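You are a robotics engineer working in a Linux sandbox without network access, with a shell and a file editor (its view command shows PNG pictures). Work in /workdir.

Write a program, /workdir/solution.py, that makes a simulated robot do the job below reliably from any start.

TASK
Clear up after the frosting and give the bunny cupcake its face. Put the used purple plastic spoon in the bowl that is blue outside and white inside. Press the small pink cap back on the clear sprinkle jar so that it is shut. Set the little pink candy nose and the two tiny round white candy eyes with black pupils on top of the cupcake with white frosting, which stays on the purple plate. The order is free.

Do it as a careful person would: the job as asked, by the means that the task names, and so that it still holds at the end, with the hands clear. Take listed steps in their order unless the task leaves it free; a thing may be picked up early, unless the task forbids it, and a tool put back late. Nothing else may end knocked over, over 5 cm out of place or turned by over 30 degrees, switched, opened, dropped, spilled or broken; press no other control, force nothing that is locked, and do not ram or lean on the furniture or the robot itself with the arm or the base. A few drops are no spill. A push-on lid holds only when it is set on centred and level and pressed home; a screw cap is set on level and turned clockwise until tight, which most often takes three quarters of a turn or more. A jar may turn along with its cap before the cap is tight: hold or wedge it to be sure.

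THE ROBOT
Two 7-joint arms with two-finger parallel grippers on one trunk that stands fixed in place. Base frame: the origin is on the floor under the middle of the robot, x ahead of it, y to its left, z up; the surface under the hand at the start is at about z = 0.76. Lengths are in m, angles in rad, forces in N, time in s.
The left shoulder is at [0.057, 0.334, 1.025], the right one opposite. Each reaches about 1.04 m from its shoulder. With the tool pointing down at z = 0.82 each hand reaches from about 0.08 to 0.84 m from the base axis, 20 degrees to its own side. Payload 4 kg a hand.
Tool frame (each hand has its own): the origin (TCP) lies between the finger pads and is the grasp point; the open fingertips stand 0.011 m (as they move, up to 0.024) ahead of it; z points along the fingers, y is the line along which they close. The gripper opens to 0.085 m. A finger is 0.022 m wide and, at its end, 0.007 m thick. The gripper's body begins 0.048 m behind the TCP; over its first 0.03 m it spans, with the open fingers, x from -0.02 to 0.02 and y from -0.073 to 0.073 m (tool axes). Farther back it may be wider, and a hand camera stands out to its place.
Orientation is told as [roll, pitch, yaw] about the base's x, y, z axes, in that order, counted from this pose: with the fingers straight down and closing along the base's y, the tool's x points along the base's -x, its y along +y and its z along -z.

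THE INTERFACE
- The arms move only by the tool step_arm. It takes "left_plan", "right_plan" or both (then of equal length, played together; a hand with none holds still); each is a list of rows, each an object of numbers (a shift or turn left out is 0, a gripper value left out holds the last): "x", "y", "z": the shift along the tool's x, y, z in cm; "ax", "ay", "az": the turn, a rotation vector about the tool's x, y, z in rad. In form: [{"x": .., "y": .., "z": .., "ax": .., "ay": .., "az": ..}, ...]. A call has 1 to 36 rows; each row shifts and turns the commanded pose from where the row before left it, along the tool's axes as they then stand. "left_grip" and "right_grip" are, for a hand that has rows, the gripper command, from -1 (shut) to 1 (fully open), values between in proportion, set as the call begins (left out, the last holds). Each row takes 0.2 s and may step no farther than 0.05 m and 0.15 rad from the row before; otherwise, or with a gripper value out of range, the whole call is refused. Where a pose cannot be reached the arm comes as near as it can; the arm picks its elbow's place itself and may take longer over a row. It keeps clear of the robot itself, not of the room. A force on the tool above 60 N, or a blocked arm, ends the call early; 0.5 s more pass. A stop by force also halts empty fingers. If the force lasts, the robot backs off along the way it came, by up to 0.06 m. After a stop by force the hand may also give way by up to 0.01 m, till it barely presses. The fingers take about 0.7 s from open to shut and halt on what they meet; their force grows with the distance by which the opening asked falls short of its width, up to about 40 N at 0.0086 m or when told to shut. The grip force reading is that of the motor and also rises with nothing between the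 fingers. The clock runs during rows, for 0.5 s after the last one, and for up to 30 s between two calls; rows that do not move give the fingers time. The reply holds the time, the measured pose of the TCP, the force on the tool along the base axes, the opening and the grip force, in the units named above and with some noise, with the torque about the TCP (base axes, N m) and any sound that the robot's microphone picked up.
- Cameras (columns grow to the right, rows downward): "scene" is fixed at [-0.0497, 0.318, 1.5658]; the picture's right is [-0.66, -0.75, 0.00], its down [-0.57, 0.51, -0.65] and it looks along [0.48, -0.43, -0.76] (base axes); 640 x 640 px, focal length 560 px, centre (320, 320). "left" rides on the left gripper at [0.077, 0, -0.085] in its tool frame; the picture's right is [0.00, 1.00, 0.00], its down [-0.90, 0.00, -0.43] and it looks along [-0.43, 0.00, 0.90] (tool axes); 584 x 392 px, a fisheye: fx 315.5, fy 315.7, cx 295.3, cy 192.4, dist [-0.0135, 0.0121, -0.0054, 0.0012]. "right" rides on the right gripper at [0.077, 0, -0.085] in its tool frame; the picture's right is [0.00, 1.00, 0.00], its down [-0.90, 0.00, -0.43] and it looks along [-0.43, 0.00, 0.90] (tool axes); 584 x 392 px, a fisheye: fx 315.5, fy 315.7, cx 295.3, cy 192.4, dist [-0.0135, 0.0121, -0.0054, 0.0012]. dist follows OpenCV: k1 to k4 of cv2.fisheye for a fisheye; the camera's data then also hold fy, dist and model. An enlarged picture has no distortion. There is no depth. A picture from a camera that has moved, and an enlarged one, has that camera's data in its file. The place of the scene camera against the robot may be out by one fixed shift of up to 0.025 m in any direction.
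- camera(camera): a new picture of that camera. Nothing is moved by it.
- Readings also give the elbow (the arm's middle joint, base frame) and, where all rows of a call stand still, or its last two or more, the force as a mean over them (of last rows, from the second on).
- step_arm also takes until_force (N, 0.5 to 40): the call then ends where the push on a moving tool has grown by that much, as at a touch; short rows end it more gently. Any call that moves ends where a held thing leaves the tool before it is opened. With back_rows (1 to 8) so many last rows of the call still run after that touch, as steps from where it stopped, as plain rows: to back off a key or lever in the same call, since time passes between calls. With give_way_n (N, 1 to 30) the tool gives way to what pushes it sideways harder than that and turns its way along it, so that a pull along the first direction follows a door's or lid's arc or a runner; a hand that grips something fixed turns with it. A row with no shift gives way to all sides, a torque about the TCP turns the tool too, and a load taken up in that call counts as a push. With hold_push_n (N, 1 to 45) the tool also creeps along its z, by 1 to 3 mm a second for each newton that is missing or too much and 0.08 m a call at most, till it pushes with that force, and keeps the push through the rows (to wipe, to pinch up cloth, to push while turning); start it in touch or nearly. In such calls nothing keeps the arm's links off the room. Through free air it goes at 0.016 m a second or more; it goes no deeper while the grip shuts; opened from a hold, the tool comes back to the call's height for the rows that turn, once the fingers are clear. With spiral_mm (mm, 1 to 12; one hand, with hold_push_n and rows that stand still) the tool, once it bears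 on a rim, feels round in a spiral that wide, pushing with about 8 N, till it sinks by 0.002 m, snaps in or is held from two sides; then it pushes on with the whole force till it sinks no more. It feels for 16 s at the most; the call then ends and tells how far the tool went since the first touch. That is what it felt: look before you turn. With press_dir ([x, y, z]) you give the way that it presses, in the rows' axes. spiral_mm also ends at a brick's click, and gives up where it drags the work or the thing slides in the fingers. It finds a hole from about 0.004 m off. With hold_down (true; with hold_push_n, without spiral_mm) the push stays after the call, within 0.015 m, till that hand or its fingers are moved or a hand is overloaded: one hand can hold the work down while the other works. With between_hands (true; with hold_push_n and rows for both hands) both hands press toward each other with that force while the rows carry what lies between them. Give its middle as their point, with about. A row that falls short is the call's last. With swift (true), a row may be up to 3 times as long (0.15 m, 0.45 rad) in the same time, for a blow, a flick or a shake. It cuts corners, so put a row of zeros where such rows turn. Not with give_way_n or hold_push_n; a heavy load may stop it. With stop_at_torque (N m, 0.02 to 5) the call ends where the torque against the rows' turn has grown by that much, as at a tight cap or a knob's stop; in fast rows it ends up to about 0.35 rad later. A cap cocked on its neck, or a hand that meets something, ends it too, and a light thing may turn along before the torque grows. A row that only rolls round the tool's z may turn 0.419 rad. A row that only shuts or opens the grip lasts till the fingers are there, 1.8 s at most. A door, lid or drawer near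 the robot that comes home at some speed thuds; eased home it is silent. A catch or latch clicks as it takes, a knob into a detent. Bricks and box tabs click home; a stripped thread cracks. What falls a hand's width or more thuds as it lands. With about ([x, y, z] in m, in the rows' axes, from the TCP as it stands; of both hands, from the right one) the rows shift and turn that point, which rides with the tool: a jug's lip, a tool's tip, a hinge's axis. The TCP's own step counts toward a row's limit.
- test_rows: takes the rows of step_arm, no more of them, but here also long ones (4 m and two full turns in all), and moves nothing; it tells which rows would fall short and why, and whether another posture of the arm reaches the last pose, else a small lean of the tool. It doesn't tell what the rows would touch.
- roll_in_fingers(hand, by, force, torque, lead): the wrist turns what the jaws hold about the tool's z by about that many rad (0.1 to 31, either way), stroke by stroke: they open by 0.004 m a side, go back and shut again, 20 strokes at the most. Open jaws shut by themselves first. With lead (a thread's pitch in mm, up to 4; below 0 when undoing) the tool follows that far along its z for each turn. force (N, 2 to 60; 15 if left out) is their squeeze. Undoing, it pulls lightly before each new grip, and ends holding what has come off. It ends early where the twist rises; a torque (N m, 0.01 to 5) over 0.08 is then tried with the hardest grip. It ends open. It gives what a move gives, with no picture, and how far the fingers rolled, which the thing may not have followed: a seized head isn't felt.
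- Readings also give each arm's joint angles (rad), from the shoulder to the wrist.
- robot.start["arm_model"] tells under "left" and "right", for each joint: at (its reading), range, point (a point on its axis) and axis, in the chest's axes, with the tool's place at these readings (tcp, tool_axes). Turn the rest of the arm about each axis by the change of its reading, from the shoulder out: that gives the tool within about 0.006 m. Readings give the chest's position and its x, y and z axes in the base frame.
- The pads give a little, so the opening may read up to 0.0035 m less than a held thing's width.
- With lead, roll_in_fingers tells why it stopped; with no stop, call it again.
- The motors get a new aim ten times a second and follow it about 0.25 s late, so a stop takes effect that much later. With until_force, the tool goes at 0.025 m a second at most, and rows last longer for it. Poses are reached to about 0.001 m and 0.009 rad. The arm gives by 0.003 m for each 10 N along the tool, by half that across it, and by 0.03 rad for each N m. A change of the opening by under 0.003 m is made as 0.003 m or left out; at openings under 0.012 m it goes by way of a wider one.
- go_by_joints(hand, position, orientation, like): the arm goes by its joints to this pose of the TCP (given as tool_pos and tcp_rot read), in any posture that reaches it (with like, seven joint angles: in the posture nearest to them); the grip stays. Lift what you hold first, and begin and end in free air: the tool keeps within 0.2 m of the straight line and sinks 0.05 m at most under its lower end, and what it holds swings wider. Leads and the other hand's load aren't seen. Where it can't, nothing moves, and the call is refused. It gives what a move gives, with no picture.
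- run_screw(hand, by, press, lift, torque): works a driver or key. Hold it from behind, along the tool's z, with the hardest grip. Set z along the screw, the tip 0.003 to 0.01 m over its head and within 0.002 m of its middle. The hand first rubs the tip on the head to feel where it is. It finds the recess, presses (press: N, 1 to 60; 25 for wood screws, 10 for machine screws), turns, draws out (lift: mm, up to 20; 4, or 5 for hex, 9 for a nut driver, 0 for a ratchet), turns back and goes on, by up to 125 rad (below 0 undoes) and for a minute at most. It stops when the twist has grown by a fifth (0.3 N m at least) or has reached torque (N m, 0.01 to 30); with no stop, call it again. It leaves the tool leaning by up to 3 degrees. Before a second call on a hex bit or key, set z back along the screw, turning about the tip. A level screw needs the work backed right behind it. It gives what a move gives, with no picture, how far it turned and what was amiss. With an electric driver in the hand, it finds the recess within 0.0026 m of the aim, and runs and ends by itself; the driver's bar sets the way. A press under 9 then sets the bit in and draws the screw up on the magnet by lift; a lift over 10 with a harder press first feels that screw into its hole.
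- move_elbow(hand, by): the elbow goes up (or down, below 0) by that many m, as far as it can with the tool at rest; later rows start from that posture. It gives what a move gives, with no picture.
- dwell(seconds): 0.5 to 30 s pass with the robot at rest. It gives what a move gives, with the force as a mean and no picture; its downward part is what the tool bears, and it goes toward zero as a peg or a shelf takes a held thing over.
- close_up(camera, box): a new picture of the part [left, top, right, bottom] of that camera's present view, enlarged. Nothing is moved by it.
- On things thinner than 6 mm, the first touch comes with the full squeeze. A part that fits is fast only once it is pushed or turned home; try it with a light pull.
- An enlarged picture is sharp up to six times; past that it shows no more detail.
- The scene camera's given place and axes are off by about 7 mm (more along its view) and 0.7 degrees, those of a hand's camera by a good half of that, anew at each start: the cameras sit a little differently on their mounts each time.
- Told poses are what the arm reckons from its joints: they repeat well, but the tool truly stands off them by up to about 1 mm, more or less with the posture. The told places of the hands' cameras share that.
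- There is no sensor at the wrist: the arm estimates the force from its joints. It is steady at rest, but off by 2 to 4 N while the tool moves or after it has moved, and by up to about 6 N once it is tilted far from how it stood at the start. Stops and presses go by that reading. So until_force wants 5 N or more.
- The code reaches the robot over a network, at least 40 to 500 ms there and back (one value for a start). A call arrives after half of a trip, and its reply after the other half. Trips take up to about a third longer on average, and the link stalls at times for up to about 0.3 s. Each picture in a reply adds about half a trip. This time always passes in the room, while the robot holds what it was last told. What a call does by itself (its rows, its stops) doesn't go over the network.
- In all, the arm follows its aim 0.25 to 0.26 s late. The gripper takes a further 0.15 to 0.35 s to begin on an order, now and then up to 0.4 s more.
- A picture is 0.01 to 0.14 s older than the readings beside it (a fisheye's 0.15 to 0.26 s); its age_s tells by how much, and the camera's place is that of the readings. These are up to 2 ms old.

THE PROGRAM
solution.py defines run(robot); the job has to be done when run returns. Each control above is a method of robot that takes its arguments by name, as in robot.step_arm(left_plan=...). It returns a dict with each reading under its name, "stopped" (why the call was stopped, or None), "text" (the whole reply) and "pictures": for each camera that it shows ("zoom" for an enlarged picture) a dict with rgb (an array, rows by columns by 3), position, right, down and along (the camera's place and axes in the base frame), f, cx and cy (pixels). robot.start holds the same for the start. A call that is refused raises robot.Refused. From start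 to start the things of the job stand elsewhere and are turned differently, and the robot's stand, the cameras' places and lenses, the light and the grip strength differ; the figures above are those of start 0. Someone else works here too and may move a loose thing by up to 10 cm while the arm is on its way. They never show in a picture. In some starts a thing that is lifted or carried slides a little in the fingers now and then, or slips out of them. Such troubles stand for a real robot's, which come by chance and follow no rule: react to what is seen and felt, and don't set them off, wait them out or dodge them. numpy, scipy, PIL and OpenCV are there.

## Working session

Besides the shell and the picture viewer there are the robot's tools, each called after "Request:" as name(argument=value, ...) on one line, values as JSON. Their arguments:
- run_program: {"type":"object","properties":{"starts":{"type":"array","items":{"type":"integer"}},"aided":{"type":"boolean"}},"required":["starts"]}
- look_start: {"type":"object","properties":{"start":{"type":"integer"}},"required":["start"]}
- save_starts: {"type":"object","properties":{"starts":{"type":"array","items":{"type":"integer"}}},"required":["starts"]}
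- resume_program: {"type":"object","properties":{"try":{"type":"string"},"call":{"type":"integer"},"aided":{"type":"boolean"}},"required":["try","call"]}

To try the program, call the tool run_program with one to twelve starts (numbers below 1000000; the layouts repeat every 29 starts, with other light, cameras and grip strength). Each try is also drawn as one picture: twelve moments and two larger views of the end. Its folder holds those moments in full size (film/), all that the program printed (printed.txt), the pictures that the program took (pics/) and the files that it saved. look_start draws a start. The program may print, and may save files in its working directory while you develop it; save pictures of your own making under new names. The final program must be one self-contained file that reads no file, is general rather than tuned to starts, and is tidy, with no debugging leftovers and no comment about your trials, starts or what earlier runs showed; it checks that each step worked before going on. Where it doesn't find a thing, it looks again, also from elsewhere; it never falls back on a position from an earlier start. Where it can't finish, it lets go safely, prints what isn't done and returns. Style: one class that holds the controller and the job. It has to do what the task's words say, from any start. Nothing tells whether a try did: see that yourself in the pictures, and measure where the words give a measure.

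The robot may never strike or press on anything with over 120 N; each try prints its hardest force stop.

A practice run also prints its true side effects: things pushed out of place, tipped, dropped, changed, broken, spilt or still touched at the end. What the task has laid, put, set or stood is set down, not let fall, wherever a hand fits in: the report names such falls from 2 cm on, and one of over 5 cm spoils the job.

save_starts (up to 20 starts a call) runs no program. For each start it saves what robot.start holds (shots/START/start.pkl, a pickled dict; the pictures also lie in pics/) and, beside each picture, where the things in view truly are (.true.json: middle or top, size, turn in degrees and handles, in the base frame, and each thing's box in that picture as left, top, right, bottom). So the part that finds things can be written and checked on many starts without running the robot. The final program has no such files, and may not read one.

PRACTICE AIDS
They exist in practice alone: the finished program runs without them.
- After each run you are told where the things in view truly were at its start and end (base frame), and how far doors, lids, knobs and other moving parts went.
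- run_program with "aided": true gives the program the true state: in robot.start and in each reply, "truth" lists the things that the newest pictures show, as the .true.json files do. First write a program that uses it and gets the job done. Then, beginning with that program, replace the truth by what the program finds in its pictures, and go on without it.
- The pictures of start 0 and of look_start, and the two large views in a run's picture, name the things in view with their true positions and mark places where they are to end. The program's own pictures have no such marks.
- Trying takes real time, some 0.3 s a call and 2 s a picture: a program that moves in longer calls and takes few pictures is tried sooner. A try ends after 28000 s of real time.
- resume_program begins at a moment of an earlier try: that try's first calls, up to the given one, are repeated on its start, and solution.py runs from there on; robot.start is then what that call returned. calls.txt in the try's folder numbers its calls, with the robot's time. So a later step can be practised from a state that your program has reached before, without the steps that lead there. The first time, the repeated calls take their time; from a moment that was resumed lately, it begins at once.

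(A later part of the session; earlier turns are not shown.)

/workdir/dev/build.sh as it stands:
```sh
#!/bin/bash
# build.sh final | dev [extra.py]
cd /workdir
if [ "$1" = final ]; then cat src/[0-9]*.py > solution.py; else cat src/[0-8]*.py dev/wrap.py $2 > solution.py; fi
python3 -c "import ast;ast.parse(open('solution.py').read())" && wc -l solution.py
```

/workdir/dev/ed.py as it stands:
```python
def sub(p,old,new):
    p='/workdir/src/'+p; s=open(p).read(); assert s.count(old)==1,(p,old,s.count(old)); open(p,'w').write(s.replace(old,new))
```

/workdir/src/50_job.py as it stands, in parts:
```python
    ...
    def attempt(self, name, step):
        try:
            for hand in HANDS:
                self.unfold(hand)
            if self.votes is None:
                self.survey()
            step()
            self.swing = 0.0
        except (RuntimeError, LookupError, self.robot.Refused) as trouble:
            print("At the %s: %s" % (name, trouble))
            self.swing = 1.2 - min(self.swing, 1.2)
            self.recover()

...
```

View /workdir/runs/039_start2913/film.png

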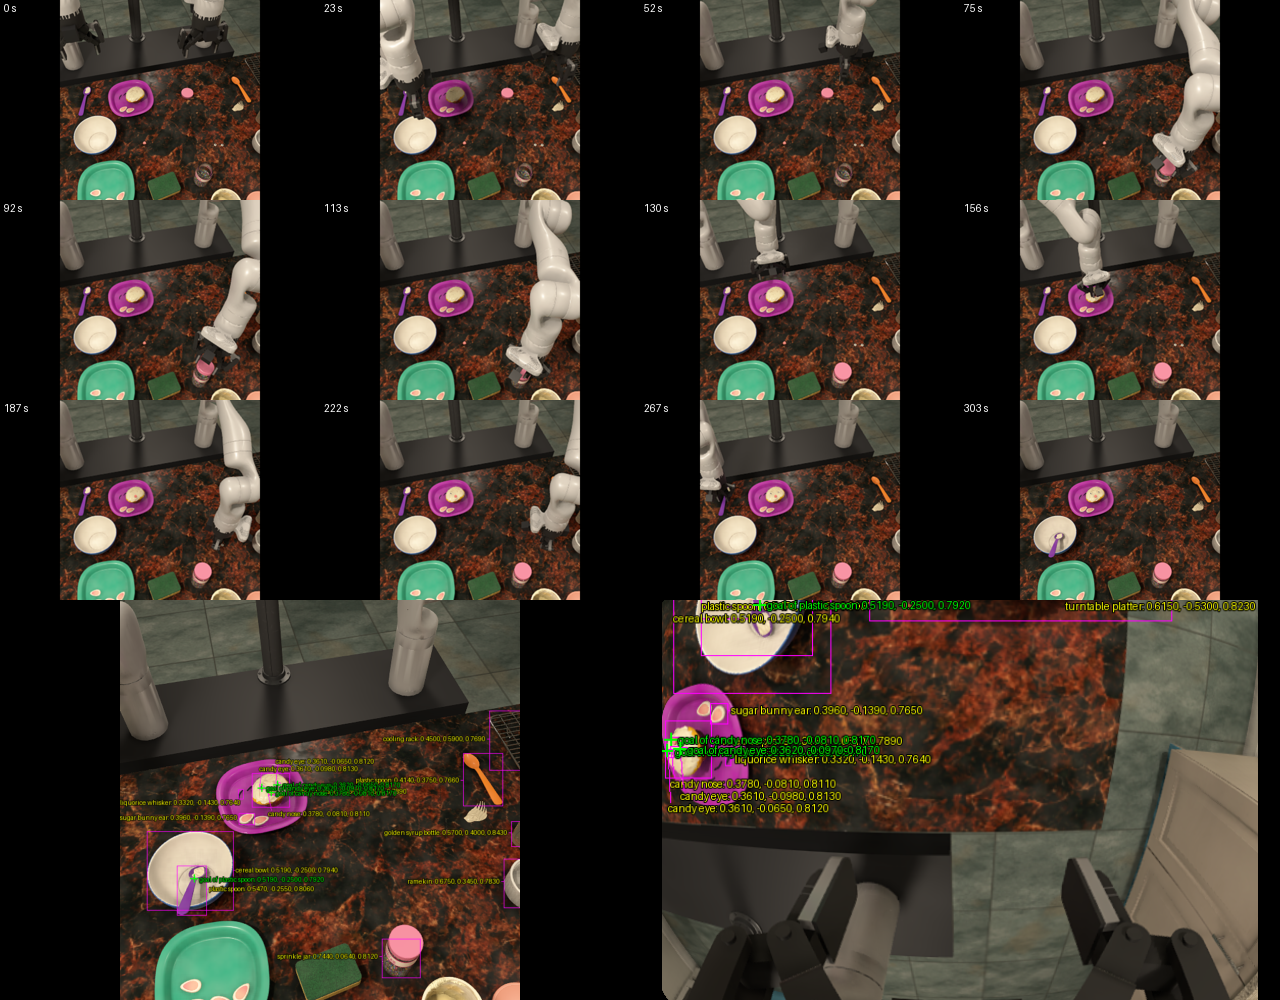

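```bash
cd /workdir/dev
python3 - <<'E'
from ed import sub
sub('50_job.py','''        except (RuntimeError, LookupError, self.robot.Refused) as trouble:
            print("At the %s: %s" % (name, trouble))''','''        except (RuntimeError, LookupError, ValueError, self.robot.Refused) as trouble:
            print("At the %s: %s" % (name, trouble))''')
E
./build.sh final; cd ..; python3 -m pyflakes solution.py 2>/dev/null; grep -n "open(\|pickle\|truth\|debug\|TODO" solution.py; awk 'length>120' solution.py | wc -l; tail -32 solution.py; cp solution.py dev/final_v1.py
```

```text
1424 solution.py
0
        self.finished.add("spoon")

    def attempt(self, name, step):
        try:
            for hand in HANDS:
                self.unfold(hand)
            if self.votes is None:
                self.survey()
            step()
            self.swing = 0.0
        except (RuntimeError, LookupError, ValueError, self.robot.Refused) as trouble:
            print("At the %s: %s" % (name, trouble))
            self.swing = 1.2 - min(self.swing, 1.2)
            self.recover()

    def run(self):
        steps = {"cap": (self.shut_jar, "the jar is not shut"),
                 "nose": (lambda: self.add_candy("nose"), "the nose is not on the cupcake"),
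                 "eye": (lambda: self.add_candy("eye"), "an eye is not on the cupcake"),
                 "spoon": (self.stow_spoon, "the spoon is not in the bowl")}
        tries = {"cap": 6, "nose": 6, "eye": 8, "spoon": 5}
        while todo := [name for name in steps if name not in self.finished and tries[name]]:
            tries[todo[0]] -= 1
            self.attempt(todo[0], steps[todo[0]][0])
        self.attempt("end", lambda: [self.park(hand) for hand in HANDS])
        for name, (_, undone) in steps.items():
            if name not in self.finished:
                print("Not done:", undone)


def run(robot):
    CupcakeJob(robot).run()
```

Request:
run_program(starts=[19,20,21,22,23,24,25,26,27,28])

```text
start 19: the program ran to its end; ended at 305 s after 158 calls; force stops 0; side effects: none; picture: runs/040_start19/film.png
truly, at the start (base frame, m): plastic spoon middle [0.285, -0.413, 0.766], turned -11.0 degrees; cereal bowl middle [0.465, -0.245, 0.794], turned 90.0 degrees; sprinkle jar middle [0.334, 0.081, 0.812], turned 84.0 degrees; candy nose middle [0.559, -0.06, 0.762], turned -148.0 degrees; frosted cupcake middle [0.302, -0.076, 0.789]; candy eye middle [0.627, 0.011, 0.762], turned 132.0 degrees; candy eye middle [0.678, 0.156, 0.762], turned 32.0 degrees; jar cap middle [0.38, 0.19, 0.765], turned 90.0 degrees; plastic plate middle [0.645, -0.235, 0.77], turned 86.0 degrees; sugar bunny ear middle [0.648, -0.273, 0.765], turned -100.0 degrees; turntable platter middle [0.615, -0.48, 0.823], turned to 0.0 degrees (shut 0.0, open 360.0); sugar bunny ear middle [0.342, -0.134, 0.765], turned 114.0 degrees; sugar bunny ear middle [0.354, -0.107, 0.765], turned 98.0 degrees; sugar bunny ear middle [0.68, -0.27, 0.765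], turned 100.0 degrees; golden syrup bottle flip lid middle [0.57, 0.45, 0.931], turned to -0.0 degrees (shut 0.0, open 150.0); sugar bunny ear middle [0.685, -0.23, 0.765], turned 82.0 degrees
truly, at the end (base frame, m): plastic spoon middle [0.458, -0.22, 0.808], turned -73.0 degrees; cereal bowl middle [0.465, -0.245, 0.794], turned 90.0 degrees; sprinkle jar middle [0.336, 0.077, 0.812], turned 83.0 degrees; candy nose middle [0.324, -0.076, 0.811], turned -148.0 degrees; frosted cupcake middle [0.302, -0.076, 0.789]; candy eye middle [0.309, -0.06, 0.812], turned 120.0 degrees; candy eye middle [0.308, -0.094, 0.813], turned -80.0 degrees; golden syrup bottle flip lid middle [0.57, 0.45, 0.931], turned to -0.0 degrees (shut 0.0, open 150.0); plain cupcake in a blue case middle [0.34, 0.605, 0.801]; plastic spoon middle [0.36, 0.38, 0.766], turned -174.0 degrees; golden syrup bottle middle [0.57, 0.45, 0.843], turned 110.0 degrees; cooling rack middle [0.45, 0.64, 0.769], turned -180.0 degrees; plain cupcake in a pink case middle [0.449, 0.68, 0.801]; turntable platter middle [0.615, -0.48, 0.823], turned to 0.0 degrees (shut 0.0, open 360.0); cake turntable middle [0.615, -0.48, 0.786], turned 90.0 degrees; jar cap middle [0.336, 0.077, 0.861], turned 109.0 degrees
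truly, parts that move: turntable platter turns from 0 (shut) to 360 (open) degrees: 0 at the start, 0 to 0 on the way, 0 at the end; golden syrup bottle flip lid turns from 0 (shut) to 150 (open) degrees: -0 at the start, -0 to -0 on the way, -0 at the end

start 20: the program ran to its end; ended at 360 s after 161 calls; force stops 0; side effects: none; picture: runs/040_start20/film.png
truly, at the start (base frame, m): plastic spoon middle [0.368, -0.236, 0.766], turned -4.0 degrees; cereal bowl middle [0.589, -0.2, 0.794], turned 90.0 degrees; sprinkle jar middle [0.526, 0.28, 0.812], turned 49.0 degrees; candy nose middle [0.481, -0.195, 0.762], turned -14.0 degrees; frosted cupcake middle [0.426, -0.031, 0.789]; candy eye middle [0.658, 0.0, 0.762], turned -178.0 degrees; candy eye middle [0.553, 0.01, 0.762], turned 119.0 degrees; sugar bunny ear middle [0.466, -0.089, 0.765], turned 114.0 degrees; liquorice whisker middle [0.402, -0.093, 0.764], turned 150.0 degrees; sugar bunny ear middle [0.478, -0.062, 0.765], turned 98.0 degrees; jar cap middle [0.43, 0.19, 0.765], turned 90.0 degrees; liquorice whisker middle [0.39, -0.068, 0.764], turned 120.0 degrees; plastic plate middle [0.424, -0.05, 0.77], turned 93.0 degrees; turntable platter middle [0.665, -0.48, 0.823], turned to 0.0 degrees (shut 0.0, open 360.0); liquorice whisker middle [0.369, -0.044, 0.764], turned 90.0 degrees; golden syrup bottle flip lid middle [0.62, 0.45, 0.931], turned to -0.0 degrees (shut 0.0, open 150.0)
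truly, at the end (base frame, m): plastic spoon middle [0.582, -0.175, 0.808], turned -71.0 degrees; cereal bowl middle [0.589, -0.2, 0.794], turned 90.0 degrees; sprinkle jar middle [0.527, 0.275, 0.812], turned 49.0 degrees; candy nose middle [0.45, -0.031, 0.81], turned -26.0 degrees; frosted cupcake middle [0.426, -0.031, 0.789]; candy eye middle [0.432, -0.016, 0.812], turned 177.0 degrees; candy eye middle [0.432, -0.048, 0.813], turned 147.0 degrees; plain cupcake in a blue case middle [0.39, 0.605, 0.801]; golden syrup bottle flip lid middle [0.62, 0.45, 0.931], turned to -0.0 degrees (shut 0.0, open 150.0); plastic spoon middle [0.484, 0.425, 0.766], turned -174.0 degrees; jar cap middle [0.527, 0.275, 0.861], turned 108.0 degrees; golden syrup bottle middle [0.62, 0.45, 0.843], turned 110.0 degrees; cooling rack middle [0.5, 0.64, 0.769], turned -180.0 degrees; plain cupcake in a pink case middle [0.499, 0.68, 0.801]; plain cupcake in a yellow case middle [0.609, 0.601, 0.802]; turntable platter middle [0.665, -0.48, 0.823], turned to 0.0 degrees (shut 0.0, open 360.0)
truly, parts that move: turntable platter turns from 0 (shut) to 360 (open) degrees: 0 at the start, 0 to 0 on the way, 0 at the end; golden syrup bottle flip lid turns from 0 (shut) to 150 (open) degrees: -0 at the start, -0 to -0 on the way, -0 at the end

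start 21: the program ran to its end; ended at 282 s after 157 calls; force stops 0; side effects: none; picture: runs/040_start21/film.png
truly, at the start (base frame, m): plastic spoon middle [0.436, -0.24, 0.766], turned -100.0 degrees; cereal bowl middle [0.551, -0.15, 0.794], turned 90.0 degrees; sprinkle jar middle [0.464, 0.398, 0.812], turned 47.0 degrees; candy nose middle [0.621, 0.112, 0.762], turned 13.0 degrees; frosted cupcake middle [0.388, 0.019, 0.789]; candy eye middle [0.396, 0.164, 0.762], turned 29.0 degrees; sugar bunny ear middle [0.428, -0.039, 0.765], turned 114.0 degrees; sugar bunny ear middle [0.44, -0.012, 0.765], turned 98.0 degrees; plastic plate middle [0.386, 0.0, 0.77], turned 93.0 degrees; liquorice whisker middle [0.364, -0.043, 0.764], turned 150.0 degrees; liquorice whisker middle [0.352, -0.018, 0.764], turned 120.0 degrees; liquorice whisker middle [0.331, 0.006, 0.764], turned 90.0 degrees; golden syrup bottle flip lid middle [0.57, 0.5, 0.931], turned to -0.0 degrees (shut 0.0, open 150.0); jar cap middle [0.38, 0.24, 0.765], turned 90.0 degrees; plastic plate middle [0.731, -0.14, 0.77], turned 86.0 degrees; sugar bunny ear middle [0.734, -0.178, 0.765], turned -100.0 degrees
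truly, at the end (base frame, m): plastic spoon middle [0.557, -0.122, 0.806], turned -103.0 degrees; cereal bowl middle [0.551, -0.15, 0.794], turned 90.0 degrees; sprinkle jar middle [0.467, 0.394, 0.812], turned 47.0 degrees; candy nose middle [0.411, 0.018, 0.811], turned 13.0 degrees; frosted cupcake middle [0.388, 0.019, 0.789]; candy eye middle [0.393, 0.003, 0.813], turned 115.0 degrees; candy eye middle [0.394, 0.035, 0.812], turned -52.0 degrees; jar cap middle [0.467, 0.394, 0.861], turned 107.0 degrees; golden syrup bottle flip lid middle [0.57, 0.5, 0.931], turned to -0.0 degrees (shut 0.0, open 150.0); plastic spoon middle [0.446, 0.475, 0.766], turned -174.0 degrees; golden syrup bottle middle [0.57, 0.5, 0.843], turned 110.0 degrees; turntable platter middle [0.615, -0.43, 0.823], turned to 0.0 degrees (shut 0.0, open 360.0); cooling rack middle [0.45, 0.69, 0.769], turned 180.0 degrees; plain cupcake in a yellow case middle [0.56, 0.651, 0.802]; plain cupcake in a pink case middle [0.45, 0.73, 0.801]; cake turntable middle [0.615, -0.43, 0.786], turned 90.0 degrees
truly, parts that move: golden syrup bottle flip lid turns from 0 (shut) to 150 (open) degrees: -0 at the start, -0 to -0 on the way, -0 at the end; turntable platter turns from 0 (shut) to 360 (open) degrees: 0 at the start, 0 to 0 on the way, 0 at the end

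start 22: the program ran to its end; ended at 504 s after 237 calls; force stops 0; side effects: none; picture: runs/040_start22/film.png
truly, at the start (base frame, m): plastic spoon middle [0.338, -0.49, 0.766], turned 162.0 degrees; cereal bowl middle [0.324, -0.306, 0.794], turned 137.0 degrees; sprinkle jar middle [0.595, 0.208, 0.812], turned 65.0 degrees; candy nose middle [0.533, -0.034, 0.762], turned -111.0 degrees; frosted cupcake middle [0.302, -0.072, 0.789]; golden syrup bottle flip lid middle [0.57, 0.45, 0.931], turned to -0.0 degrees (shut 0.0, open 150.0); jar cap middle [0.38, 0.19, 0.765], turned 90.0 degrees; golden syrup bottle middle [0.57, 0.45, 0.843], turned 110.0 degrees; plastic spoon middle [0.36, 0.384, 0.766], turned -174.0 degrees; ramekin middle [0.675, 0.395, 0.783], turned 90.0 degrees; sugar bunny ear middle [0.342, -0.13, 0.765], turned 114.0 degrees; sugar bunny ear middle [0.354, -0.103, 0.765], turned 98.0 degrees; liquorice whisker middle [0.278, -0.134, 0.764], turned 150.0 degrees; plastic plate middle [0.3, -0.091, 0.77], turned 93.0 degrees; liquorice whisker middle [0.266, -0.109, 0.764], turned 120.0 degrees; sponge middle [0.685, -0.046, 0.776]
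truly, at the end (base frame, m): plastic spoon middle [0.339, -0.485, 0.766], turned 161.0 degrees; cereal bowl middle [0.324, -0.306, 0.794], turned 137.0 degrees; sprinkle jar middle [0.596, 0.204, 0.812], turned 64.0 degrees; candy nose middle [0.324, -0.073, 0.811], turned -105.0 degrees; frosted cupcake middle [0.302, -0.072, 0.789]; candy eye middle [0.308, -0.056, 0.812], turned -34.0 degrees; candy eye middle [0.307, -0.088, 0.812], turned 74.0 degrees; golden syrup bottle flip lid middle [0.57, 0.45, 0.931], turned to -0.0 degrees (shut 0.0, open 150.0); plain cupcake in a blue case middle [0.34, 0.605, 0.801]; plastic spoon middle [0.36, 0.384, 0.766], turned -174.0 degrees; golden syrup bottle middle [0.57, 0.45, 0.843], turned 110.0 degrees; cooling rack middle [0.45, 0.64, 0.769], turned -180.0 degrees; plain cupcake in a pink case middle [0.449, 0.68, 0.801]; plain cupcake in a yellow case middle [0.559, 0.601, 0.802]; turntable platter middle [0.615, -0.48, 0.823], turned to 0.0 degrees (shut 0.0, open 360.0); jar cap middle [0.596, 0.204, 0.861], turned 89.0 degrees
truly, parts that move: golden syrup bottle flip lid turns from 0 (shut) to 150 (open) degrees: -0 at the start, -0 to -0 on the way, -0 at the end; turntable platter turns from 0 (shut) to 360 (open) degrees: 0 at the start, 0 to 0 on the way, 0 at the end
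At the spoon: a pose is out of reach
At the spoon: a pose is out of reach
At the spoon: a pose is out of reach
At the spoon: a pose is out of reach
At the spoon: a pose is out of reach
Not done: the spoon is not in the bowl

start 23: the program ran to its end; ended at 311 s after 167 calls; force stops 0; side effects: none; picture: runs/040_start23/film.png
truly, at the start (base frame, m): plastic spoon middle [0.332, -0.42, 0.766], turned -84.0 degrees; cereal bowl middle [0.515, -0.208, 0.794], turned 90.0 degrees; sprinkle jar middle [0.628, 0.216, 0.812], turned -89.0 degrees; candy nose middle [0.47, -0.08, 0.762], turned 19.0 degrees; frosted cupcake middle [0.352, -0.039, 0.789]; candy eye middle [0.452, 0.056, 0.762], turned -103.0 degrees; jar cap middle [0.43, 0.24, 0.765], turned 90.0 degrees; golden syrup bottle flip lid middle [0.62, 0.5, 0.931], turned to -0.0 degrees (shut 0.0, open 150.0); sugar bunny ear middle [0.392, -0.097, 0.765], turned 114.0 degrees; sugar bunny ear middle [0.404, -0.07, 0.765], turned 98.0 degrees; plastic plate middle [0.695, -0.198, 0.77], turned 86.0 degrees; sugar bunny ear middle [0.698, -0.236, 0.765], turned -100.0 degrees; liquorice whisker middle [0.328, -0.101, 0.764], turned 150.0 degrees; plastic plate middle [0.35, -0.058, 0.77], turned 93.0 degrees; plastic spoon middle [0.41, 0.417, 0.766], turned -174.0 degrees; sugar bunny ear middle [0.728, -0.156, 0.765], turned 130.0 degrees
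truly, at the end (base frame, m): plastic spoon middle [0.513, -0.18, 0.807], turned -85.0 degrees; cereal bowl middle [0.515, -0.208, 0.794], turned 90.0 degrees; sprinkle jar middle [0.628, 0.212, 0.812], turned -89.0 degrees; candy nose middle [0.375, -0.039, 0.811], turned 16.0 degrees; frosted cupcake middle [0.352, -0.039, 0.789]; candy eye middle [0.358, -0.024, 0.812], turned 84.0 degrees; candy eye middle [0.358, -0.054, 0.812], turned -59.0 degrees; golden syrup bottle flip lid middle [0.62, 0.5, 0.931], turned to -0.0 degrees (shut 0.0, open 150.0); plastic spoon middle [0.41, 0.417, 0.766], turned -174.0 degrees; plain cupcake in a blue case middle [0.39, 0.654, 0.801]; golden syrup bottle middle [0.62, 0.5, 0.843], turned 110.0 degrees; cooling rack middle [0.5, 0.69, 0.769], turned 180.0 degrees; plain cupcake in a pink case middle [0.5, 0.73, 0.801]; turntable platter middle [0.665, -0.43, 0.823], turned to 0.0 degrees (shut 0.0, open 360.0); plain cupcake in a yellow case middle [0.61, 0.651, 0.802]; cake turntable middle [0.665, -0.43, 0.786], turned 90.0 degrees
truly, parts that move: golden syrup bottle flip lid turns from 0 (shut) to 150 (open) degrees: -0 at the start, -0 to -0 on the way, -0 at the end; turntable platter turns from 0 (shut) to 360 (open) degrees: 0 at the start, 0 to 0 on the way, 0 at the end
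At the eye: the eye has been moved, or is hidden from this side

start 24: the program ran to its end; ended at 456 s after 236 calls; force stops 0; side effects: whisker was pushed out of place; whisker was pushed out of place; whisker was pushed out of place; picture: runs/040_start24/film.png
truly, at the start (base frame, m): plastic spoon middle [0.375, -0.317, 0.766], turned 27.0 degrees; cereal bowl middle [0.465, -0.165, 0.794], turned 90.0 degrees; sprinkle jar middle [0.584, 0.025, 0.812], turned -141.0 degrees; candy nose middle [0.404, 0.143, 0.762], turned 173.0 degrees; frosted cupcake middle [0.302, 0.004, 0.789]; candy eye middle [0.477, 0.11, 0.762], turned -71.0 degrees; plastic plate middle [0.645, -0.155, 0.77], turned 86.0 degrees; sugar bunny ear middle [0.648, -0.193, 0.765], turned -100.0 degrees; sugar bunny ear middle [0.68, -0.19, 0.765], turned 100.0 degrees; sugar bunny ear middle [0.685, -0.15, 0.765], turned 82.0 degrees; sugar bunny ear middle [0.678, -0.113, 0.765], turned 130.0 degrees; golden syrup bottle flip lid middle [0.57, 0.45, 0.931], turned to -0.0 degrees (shut 0.0, open 150.0); sugar bunny ear middle [0.342, -0.054, 0.765], turned 114.0 degrees; sugar bunny ear middle [0.354, -0.027, 0.765], turned 98.0 degrees; turntable platter middle [0.615, -0.48, 0.823], turned to 0.0 degrees (shut 0.0, open 360.0); jar cap middle [0.38, 0.19, 0.765], turned 90.0 degrees
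truly, at the end (base frame, m): plastic spoon middle [0.472, -0.19, 0.807], turned 108.0 degrees; cereal bowl middle [0.465, -0.165, 0.794], turned 90.0 degrees; sprinkle jar middle [0.585, 0.022, 0.812], turned -141.0 degrees; candy nose middle [0.324, 0.004, 0.811], turned -19.0 degrees; frosted cupcake middle [0.3, 0.008, 0.788]; candy eye middle [0.303, -0.008, 0.812], turned 80.0 degrees; candy eye middle [0.31, 0.023, 0.811], turned -74.0 degrees; golden syrup bottle flip lid middle [0.57, 0.45, 0.931], turned to -0.0 degrees (shut 0.0, open 150.0); plain cupcake in a blue case middle [0.34, 0.605, 0.801]; plastic spoon middle [0.36, 0.46, 0.766], turned -174.0 degrees; golden syrup bottle middle [0.57, 0.45, 0.843], turned 110.0 degrees; cooling rack middle [0.45, 0.64, 0.769], turned -180.0 degrees; plain cupcake in a pink case middle [0.449, 0.68, 0.801]; plain cupcake in a yellow case middle [0.559, 0.601, 0.802]; turntable platter middle [0.615, -0.48, 0.823], turned to 0.0 degrees (shut 0.0, open 360.0); cake turntable middle [0.615, -0.48, 0.786], turned 90.0 degrees
truly, parts that move: golden syrup bottle flip lid turns from 0 (shut) to 150 (open) degrees: -0 at the start, -0 to -0 on the way, -0 at the end; turntable platter turns from 0 (shut) to 360 (open) degrees: 0 at the start, 0 to 0 on the way, 0 at the end
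At the nose: stopped in row 4 (left hand): the held thing left the tool; the commanded pose is now the measured one
At the nose: stopped in row 10 (left hand): the held thing left the tool; the commanded pose is now the measured one

start 25: the program ran to its end; ended at 336 s after 160 calls; force stops 0; side effects: none; picture: runs/040_start25/film.png
truly, at the start (base frame, m): plastic spoon middle [0.483, -0.454, 0.766], turned -98.0 degrees; cereal bowl middle [0.515, -0.193, 0.794], turned 90.0 degrees; sprinkle jar middle [0.657, 0.151, 0.812], turned -28.0 degrees; candy nose middle [0.608, 0.069, 0.762], turned -172.0 degrees; frosted cupcake middle [0.352, -0.024, 0.789]; candy eye middle [0.734, 0.151, 0.762], turned -100.0 degrees; candy eye middle [0.562, 0.116, 0.762], turned 129.0 degrees; jar cap middle [0.43, 0.24, 0.765], turned 90.0 degrees; sugar bunny ear middle [0.392, -0.082, 0.765], turned 114.0 degrees; sugar bunny ear middle [0.404, -0.055, 0.765], turned 98.0 degrees; liquorice whisker middle [0.328, -0.086, 0.764], turned 150.0 degrees; plastic plate middle [0.35, -0.043, 0.77], turned 93.0 degrees; liquorice whisker middle [0.316, -0.061, 0.764], turned 120.0 degrees; liquorice whisker middle [0.295, -0.037, 0.764], turned 90.0 degrees; plastic spoon middle [0.41, 0.432, 0.766], turned -174.0 degrees; plastic plate middle [0.695, -0.183, 0.77], turned 86.0 degrees
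truly, at the end (base frame, m): plastic spoon middle [0.519, -0.165, 0.807], turned -100.0 degrees; cereal bowl middle [0.515, -0.193, 0.794], turned 90.0 degrees; sprinkle jar middle [0.657, 0.147, 0.812], turned -27.0 degrees; candy nose middle [0.373, -0.023, 0.811], turned -176.0 degrees; frosted cupcake middle [0.352, -0.024, 0.789]; candy eye middle [0.359, -0.041, 0.813], turned 145.0 degrees; candy eye middle [0.358, -0.008, 0.812], turned 99.0 degrees; plastic spoon middle [0.41, 0.432, 0.766], turned -174.0 degrees; plain cupcake in a blue case middle [0.389, 0.655, 0.801]; cooling rack middle [0.5, 0.69, 0.769], turned -180.0 degrees; turntable platter middle [0.665, -0.43, 0.823], turned to 0.0 degrees (shut 0.0, open 360.0); cake turntable middle [0.665, -0.43, 0.786], turned 90.0 degrees
truly, parts that move: golden syrup bottle flip lid turns from 0 (shut) to 150 (open) degrees: -0 at the start, -0 to -0 on the way, -0 at the end; turntable platter turns from 0 (shut) to 360 (open) degrees: 0 at the start, 0 to 0 on the way, 0 at the end

start 26: the program ran to its end; ended at 358 s after 170 calls; force stops 0; side effects: none; picture: runs/040_start26/film.png
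truly, at the start (base frame, m): plastic spoon middle [0.317, -0.436, 0.766], turned 51.0 degrees; cereal bowl middle [0.465, -0.191, 0.794], turned 90.0 degrees; sprinkle jar middle [0.708, 0.227, 0.812], turned -119.0 degrees; candy nose middle [0.586, 0.048, 0.762], turned -167.0 degrees; frosted cupcake middle [0.302, -0.022, 0.789]; candy eye middle [0.628, 0.226, 0.762], turned 126.0 degrees; candy eye middle [0.349, 0.095, 0.762], turned 92.0 degrees; sugar bunny ear middle [0.342, -0.08, 0.765], turned 114.0 degrees; jar cap middle [0.38, 0.24, 0.765], turned 90.0 degrees; sugar bunny ear middle [0.354, -0.053, 0.765], turned 98.0 degrees; liquorice whisker middle [0.278, -0.084, 0.764], turned 150.0 degrees; plastic plate middle [0.3, -0.041, 0.77], turned 93.0 degrees; liquorice whisker middle [0.266, -0.059, 0.764], turned 120.0 degrees; golden syrup bottle flip lid middle [0.57, 0.5, 0.931], turned to -0.0 degrees (shut 0.0, open 150.0); plastic plate middle [0.645, -0.181, 0.77], turned 86.0 degrees; sugar bunny ear middle [0.648, -0.219, 0.765], turned -100.0 degrees
truly, at the end (base frame, m): plastic spoon middle [0.471, -0.219, 0.806], turned 106.0 degrees; cereal bowl middle [0.465, -0.191, 0.794], turned 90.0 degrees; sprinkle jar middle [0.708, 0.224, 0.812], turned -119.0 degrees; candy nose middle [0.324, -0.023, 0.811], turned -164.0 degrees; frosted cupcake middle [0.302, -0.022, 0.789]; candy eye middle [0.309, -0.007, 0.812], turned 83.0 degrees; candy eye middle [0.308, -0.04, 0.813], turned 30.0 degrees; plastic spoon middle [0.36, 0.434, 0.766], turned -174.0 degrees; turntable platter middle [0.615, -0.43, 0.823], turned to 0.0 degrees (shut 0.0, open 360.0); cooling rack middle [0.45, 0.69, 0.769], turned -180.0 degrees; cake turntable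 middle [0.615, -0.43, 0.786], turned 90.0 degrees
truly, parts that move: golden syrup bottle flip lid turns from 0 (shut) to 150 (open) degrees: -0 at the start, -0 to -0 on the way, -0 at the end; turntable platter turns from 0 (shut) to 360 (open) degrees: 0 at the start, 0 to 0 on the way, 0 at the end
At the eye: the eye has been moved, or is hidden from this side

start 27: the program ran to its end; ended at 302 s after 160 calls; force stops 0; side effects: none; picture: runs/040_start27/film.png
truly, at the start (base frame, m): plastic spoon middle [0.357, -0.365, 0.766], turned -109.0 degrees; cereal bowl middle [0.51, -0.25, 0.794], turned 90.0 degrees; sprinkle jar middle [0.7, 0.17, 0.812], turned 127.0 degrees; candy nose middle [0.384, 0.093, 0.762], turned 164.0 degrees; frosted cupcake middle [0.347, -0.081, 0.789]; candy eye middle [0.361, 0.062, 0.762], turned -39.0 degrees; candy eye middle [0.525, 0.109, 0.762], turned 147.0 degrees; sugar bunny ear middle [0.387, -0.139, 0.765], turned 114.0 degrees; sugar bunny ear middle [0.399, -0.112, 0.765], turned 98.0 degrees; plastic plate middle [0.345, -0.1, 0.77], turned 93.0 degrees; liquorice whisker middle [0.323, -0.143, 0.764], turned 150.0 degrees; liquorice whisker middle [0.311, -0.118, 0.764], turned 120.0 degrees; liquorice whisker middle [0.29, -0.094, 0.764], turned 90.0 degrees; golden syrup bottle flip lid middle [0.57, 0.4, 0.931], turned to -0.0 degrees (shut 0.0, open 150.0); jar cap middle [0.38, 0.14, 0.765], turned 90.0 degrees; plastic plate middle [0.69, -0.24, 0.77], turned 86.0 degrees
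truly, at the end (base frame, m): plastic spoon middle [0.52, -0.223, 0.806], turned -113.0 degrees; cereal bowl middle [0.51, -0.25, 0.794], turned 90.0 degrees; sprinkle jar middle [0.703, 0.172, 0.812], turned 125.0 degrees; candy nose middle [0.37, -0.081, 0.812], turned 162.0 degrees; frosted cupcake middle [0.347, -0.081, 0.789]; candy eye middle [0.352, -0.095, 0.812], turned 93.0 degrees; candy eye middle [0.354, -0.066, 0.812], turned 99.0 degrees; plain cupcake in a pink case middle [0.449, 0.63, 0.801]; plastic spoon middle [0.405, 0.375, 0.766], turned -174.0 degrees; cooling rack middle [0.45, 0.59, 0.769], turned -180.0 degrees; golden syrup bottle middle [0.57, 0.4, 0.843], turned 110.0 degrees; plain cupcake in a yellow case middle [0.559, 0.551, 0.802]; turntable platter middle [0.615, -0.53, 0.823], turned to 0.0 degrees (shut 0.0, open 360.0); cake turntable middle [0.615, -0.53, 0.786], turned 90.0 degrees; ramekin middle [0.675, 0.345, 0.783], turned 90.0 degrees; liquorice whisker middle [0.323, -0.143, 0.764], turned 150.0 degrees
truly, parts that move: golden syrup bottle flip lid turns from 0 (shut) to 150 (open) degrees: -0 at the start, -0 to -0 on the way, -0 at the end; turntable platter turns from 0 (shut) to 360 (open) degrees: 0 at the start, 0 to 0 on the way, 0 at the end

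start 28: the program ran to its end; ended at 303 s after 155 calls; force stops 0; side effects: none; picture: runs/040_start28/film.png
truly, at the start (base frame, m): plastic spoon middle [0.319, -0.379, 0.766], turned -61.0 degrees; cereal bowl middle [0.565, -0.258, 0.794], turned -86.0 degrees; sprinkle jar middle [0.51, 0.351, 0.812], turned -128.0 degrees; candy nose middle [0.577, 0.138, 0.762], turned 108.0 degrees; frosted cupcake middle [0.414, -0.031, 0.789]; candy eye middle [0.638, 0.132, 0.762], turned 33.0 degrees; candy eye middle [0.48, 0.161, 0.762], turned -126.0 degrees; golden syrup bottle flip lid middle [0.62, 0.45, 0.931], turned to -0.0 degrees (shut 0.0, open 150.0); jar cap middle [0.43, 0.19, 0.765], turned 90.0 degrees; golden syrup bottle middle [0.62, 0.45, 0.843], turned 110.0 degrees; plastic spoon middle [0.472, 0.425, 0.766], turned -174.0 degrees; sugar bunny ear middle [0.454, -0.089, 0.765], turned 114.0 degrees; liquorice whisker middle [0.39, -0.093, 0.764], turned 150.0 degrees; sugar bunny ear middle [0.466, -0.062, 0.765], turned 98.0 degrees; plastic plate middle [0.412, -0.05, 0.77], turned 93.0 degrees; liquorice whisker middle [0.357, -0.044, 0.764], turned 90.0 degrees
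truly, at the end (base frame, m): plastic spoon middle [0.571, -0.232, 0.808], turned -100.0 degrees; cereal bowl middle [0.565, -0.258, 0.794], turned -86.0 degrees; sprinkle jar middle [0.511, 0.348, 0.812], turned -126.0 degrees; candy nose middle [0.438, -0.031, 0.811], turned 105.0 degrees; frosted cupcake middle [0.414, -0.031, 0.789]; candy eye middle [0.421, -0.016, 0.812], turned -51.0 degrees; candy eye middle [0.42, -0.046, 0.812], turned -87.0 degrees; jar cap middle [0.511, 0.348, 0.861], turned 90.0 degrees; plain cupcake in a blue case middle [0.39, 0.605, 0.801]; golden syrup bottle flip lid middle [0.62, 0.45, 0.931], turned to -0.0 degrees (shut 0.0, open 150.0); plastic spoon middle [0.472, 0.425, 0.766], turned -174.0 degrees; golden syrup bottle middle [0.62, 0.45, 0.843], turned 110.0 degrees; cooling rack middle [0.5, 0.64, 0.769], turned -180.0 degrees; plain cupcake in a yellow case middle [0.609, 0.601, 0.802]; turntable platter middle [0.665, -0.48, 0.823], turned to 0.0 degrees (shut 0.0, open 360.0); cake turntable middle [0.665, -0.48, 0.786], turned 90.0 degrees
truly, parts that move: golden syrup bottle flip lid turns from 0 (shut) to 150 (open) degrees: -0 at the start, -0 to -0 on the way, -0 at the end; turntable platter turns from 0 (shut) to 360 (open) degrees: 0 at the start, 0 to 0 on the way, 0 at the end
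```

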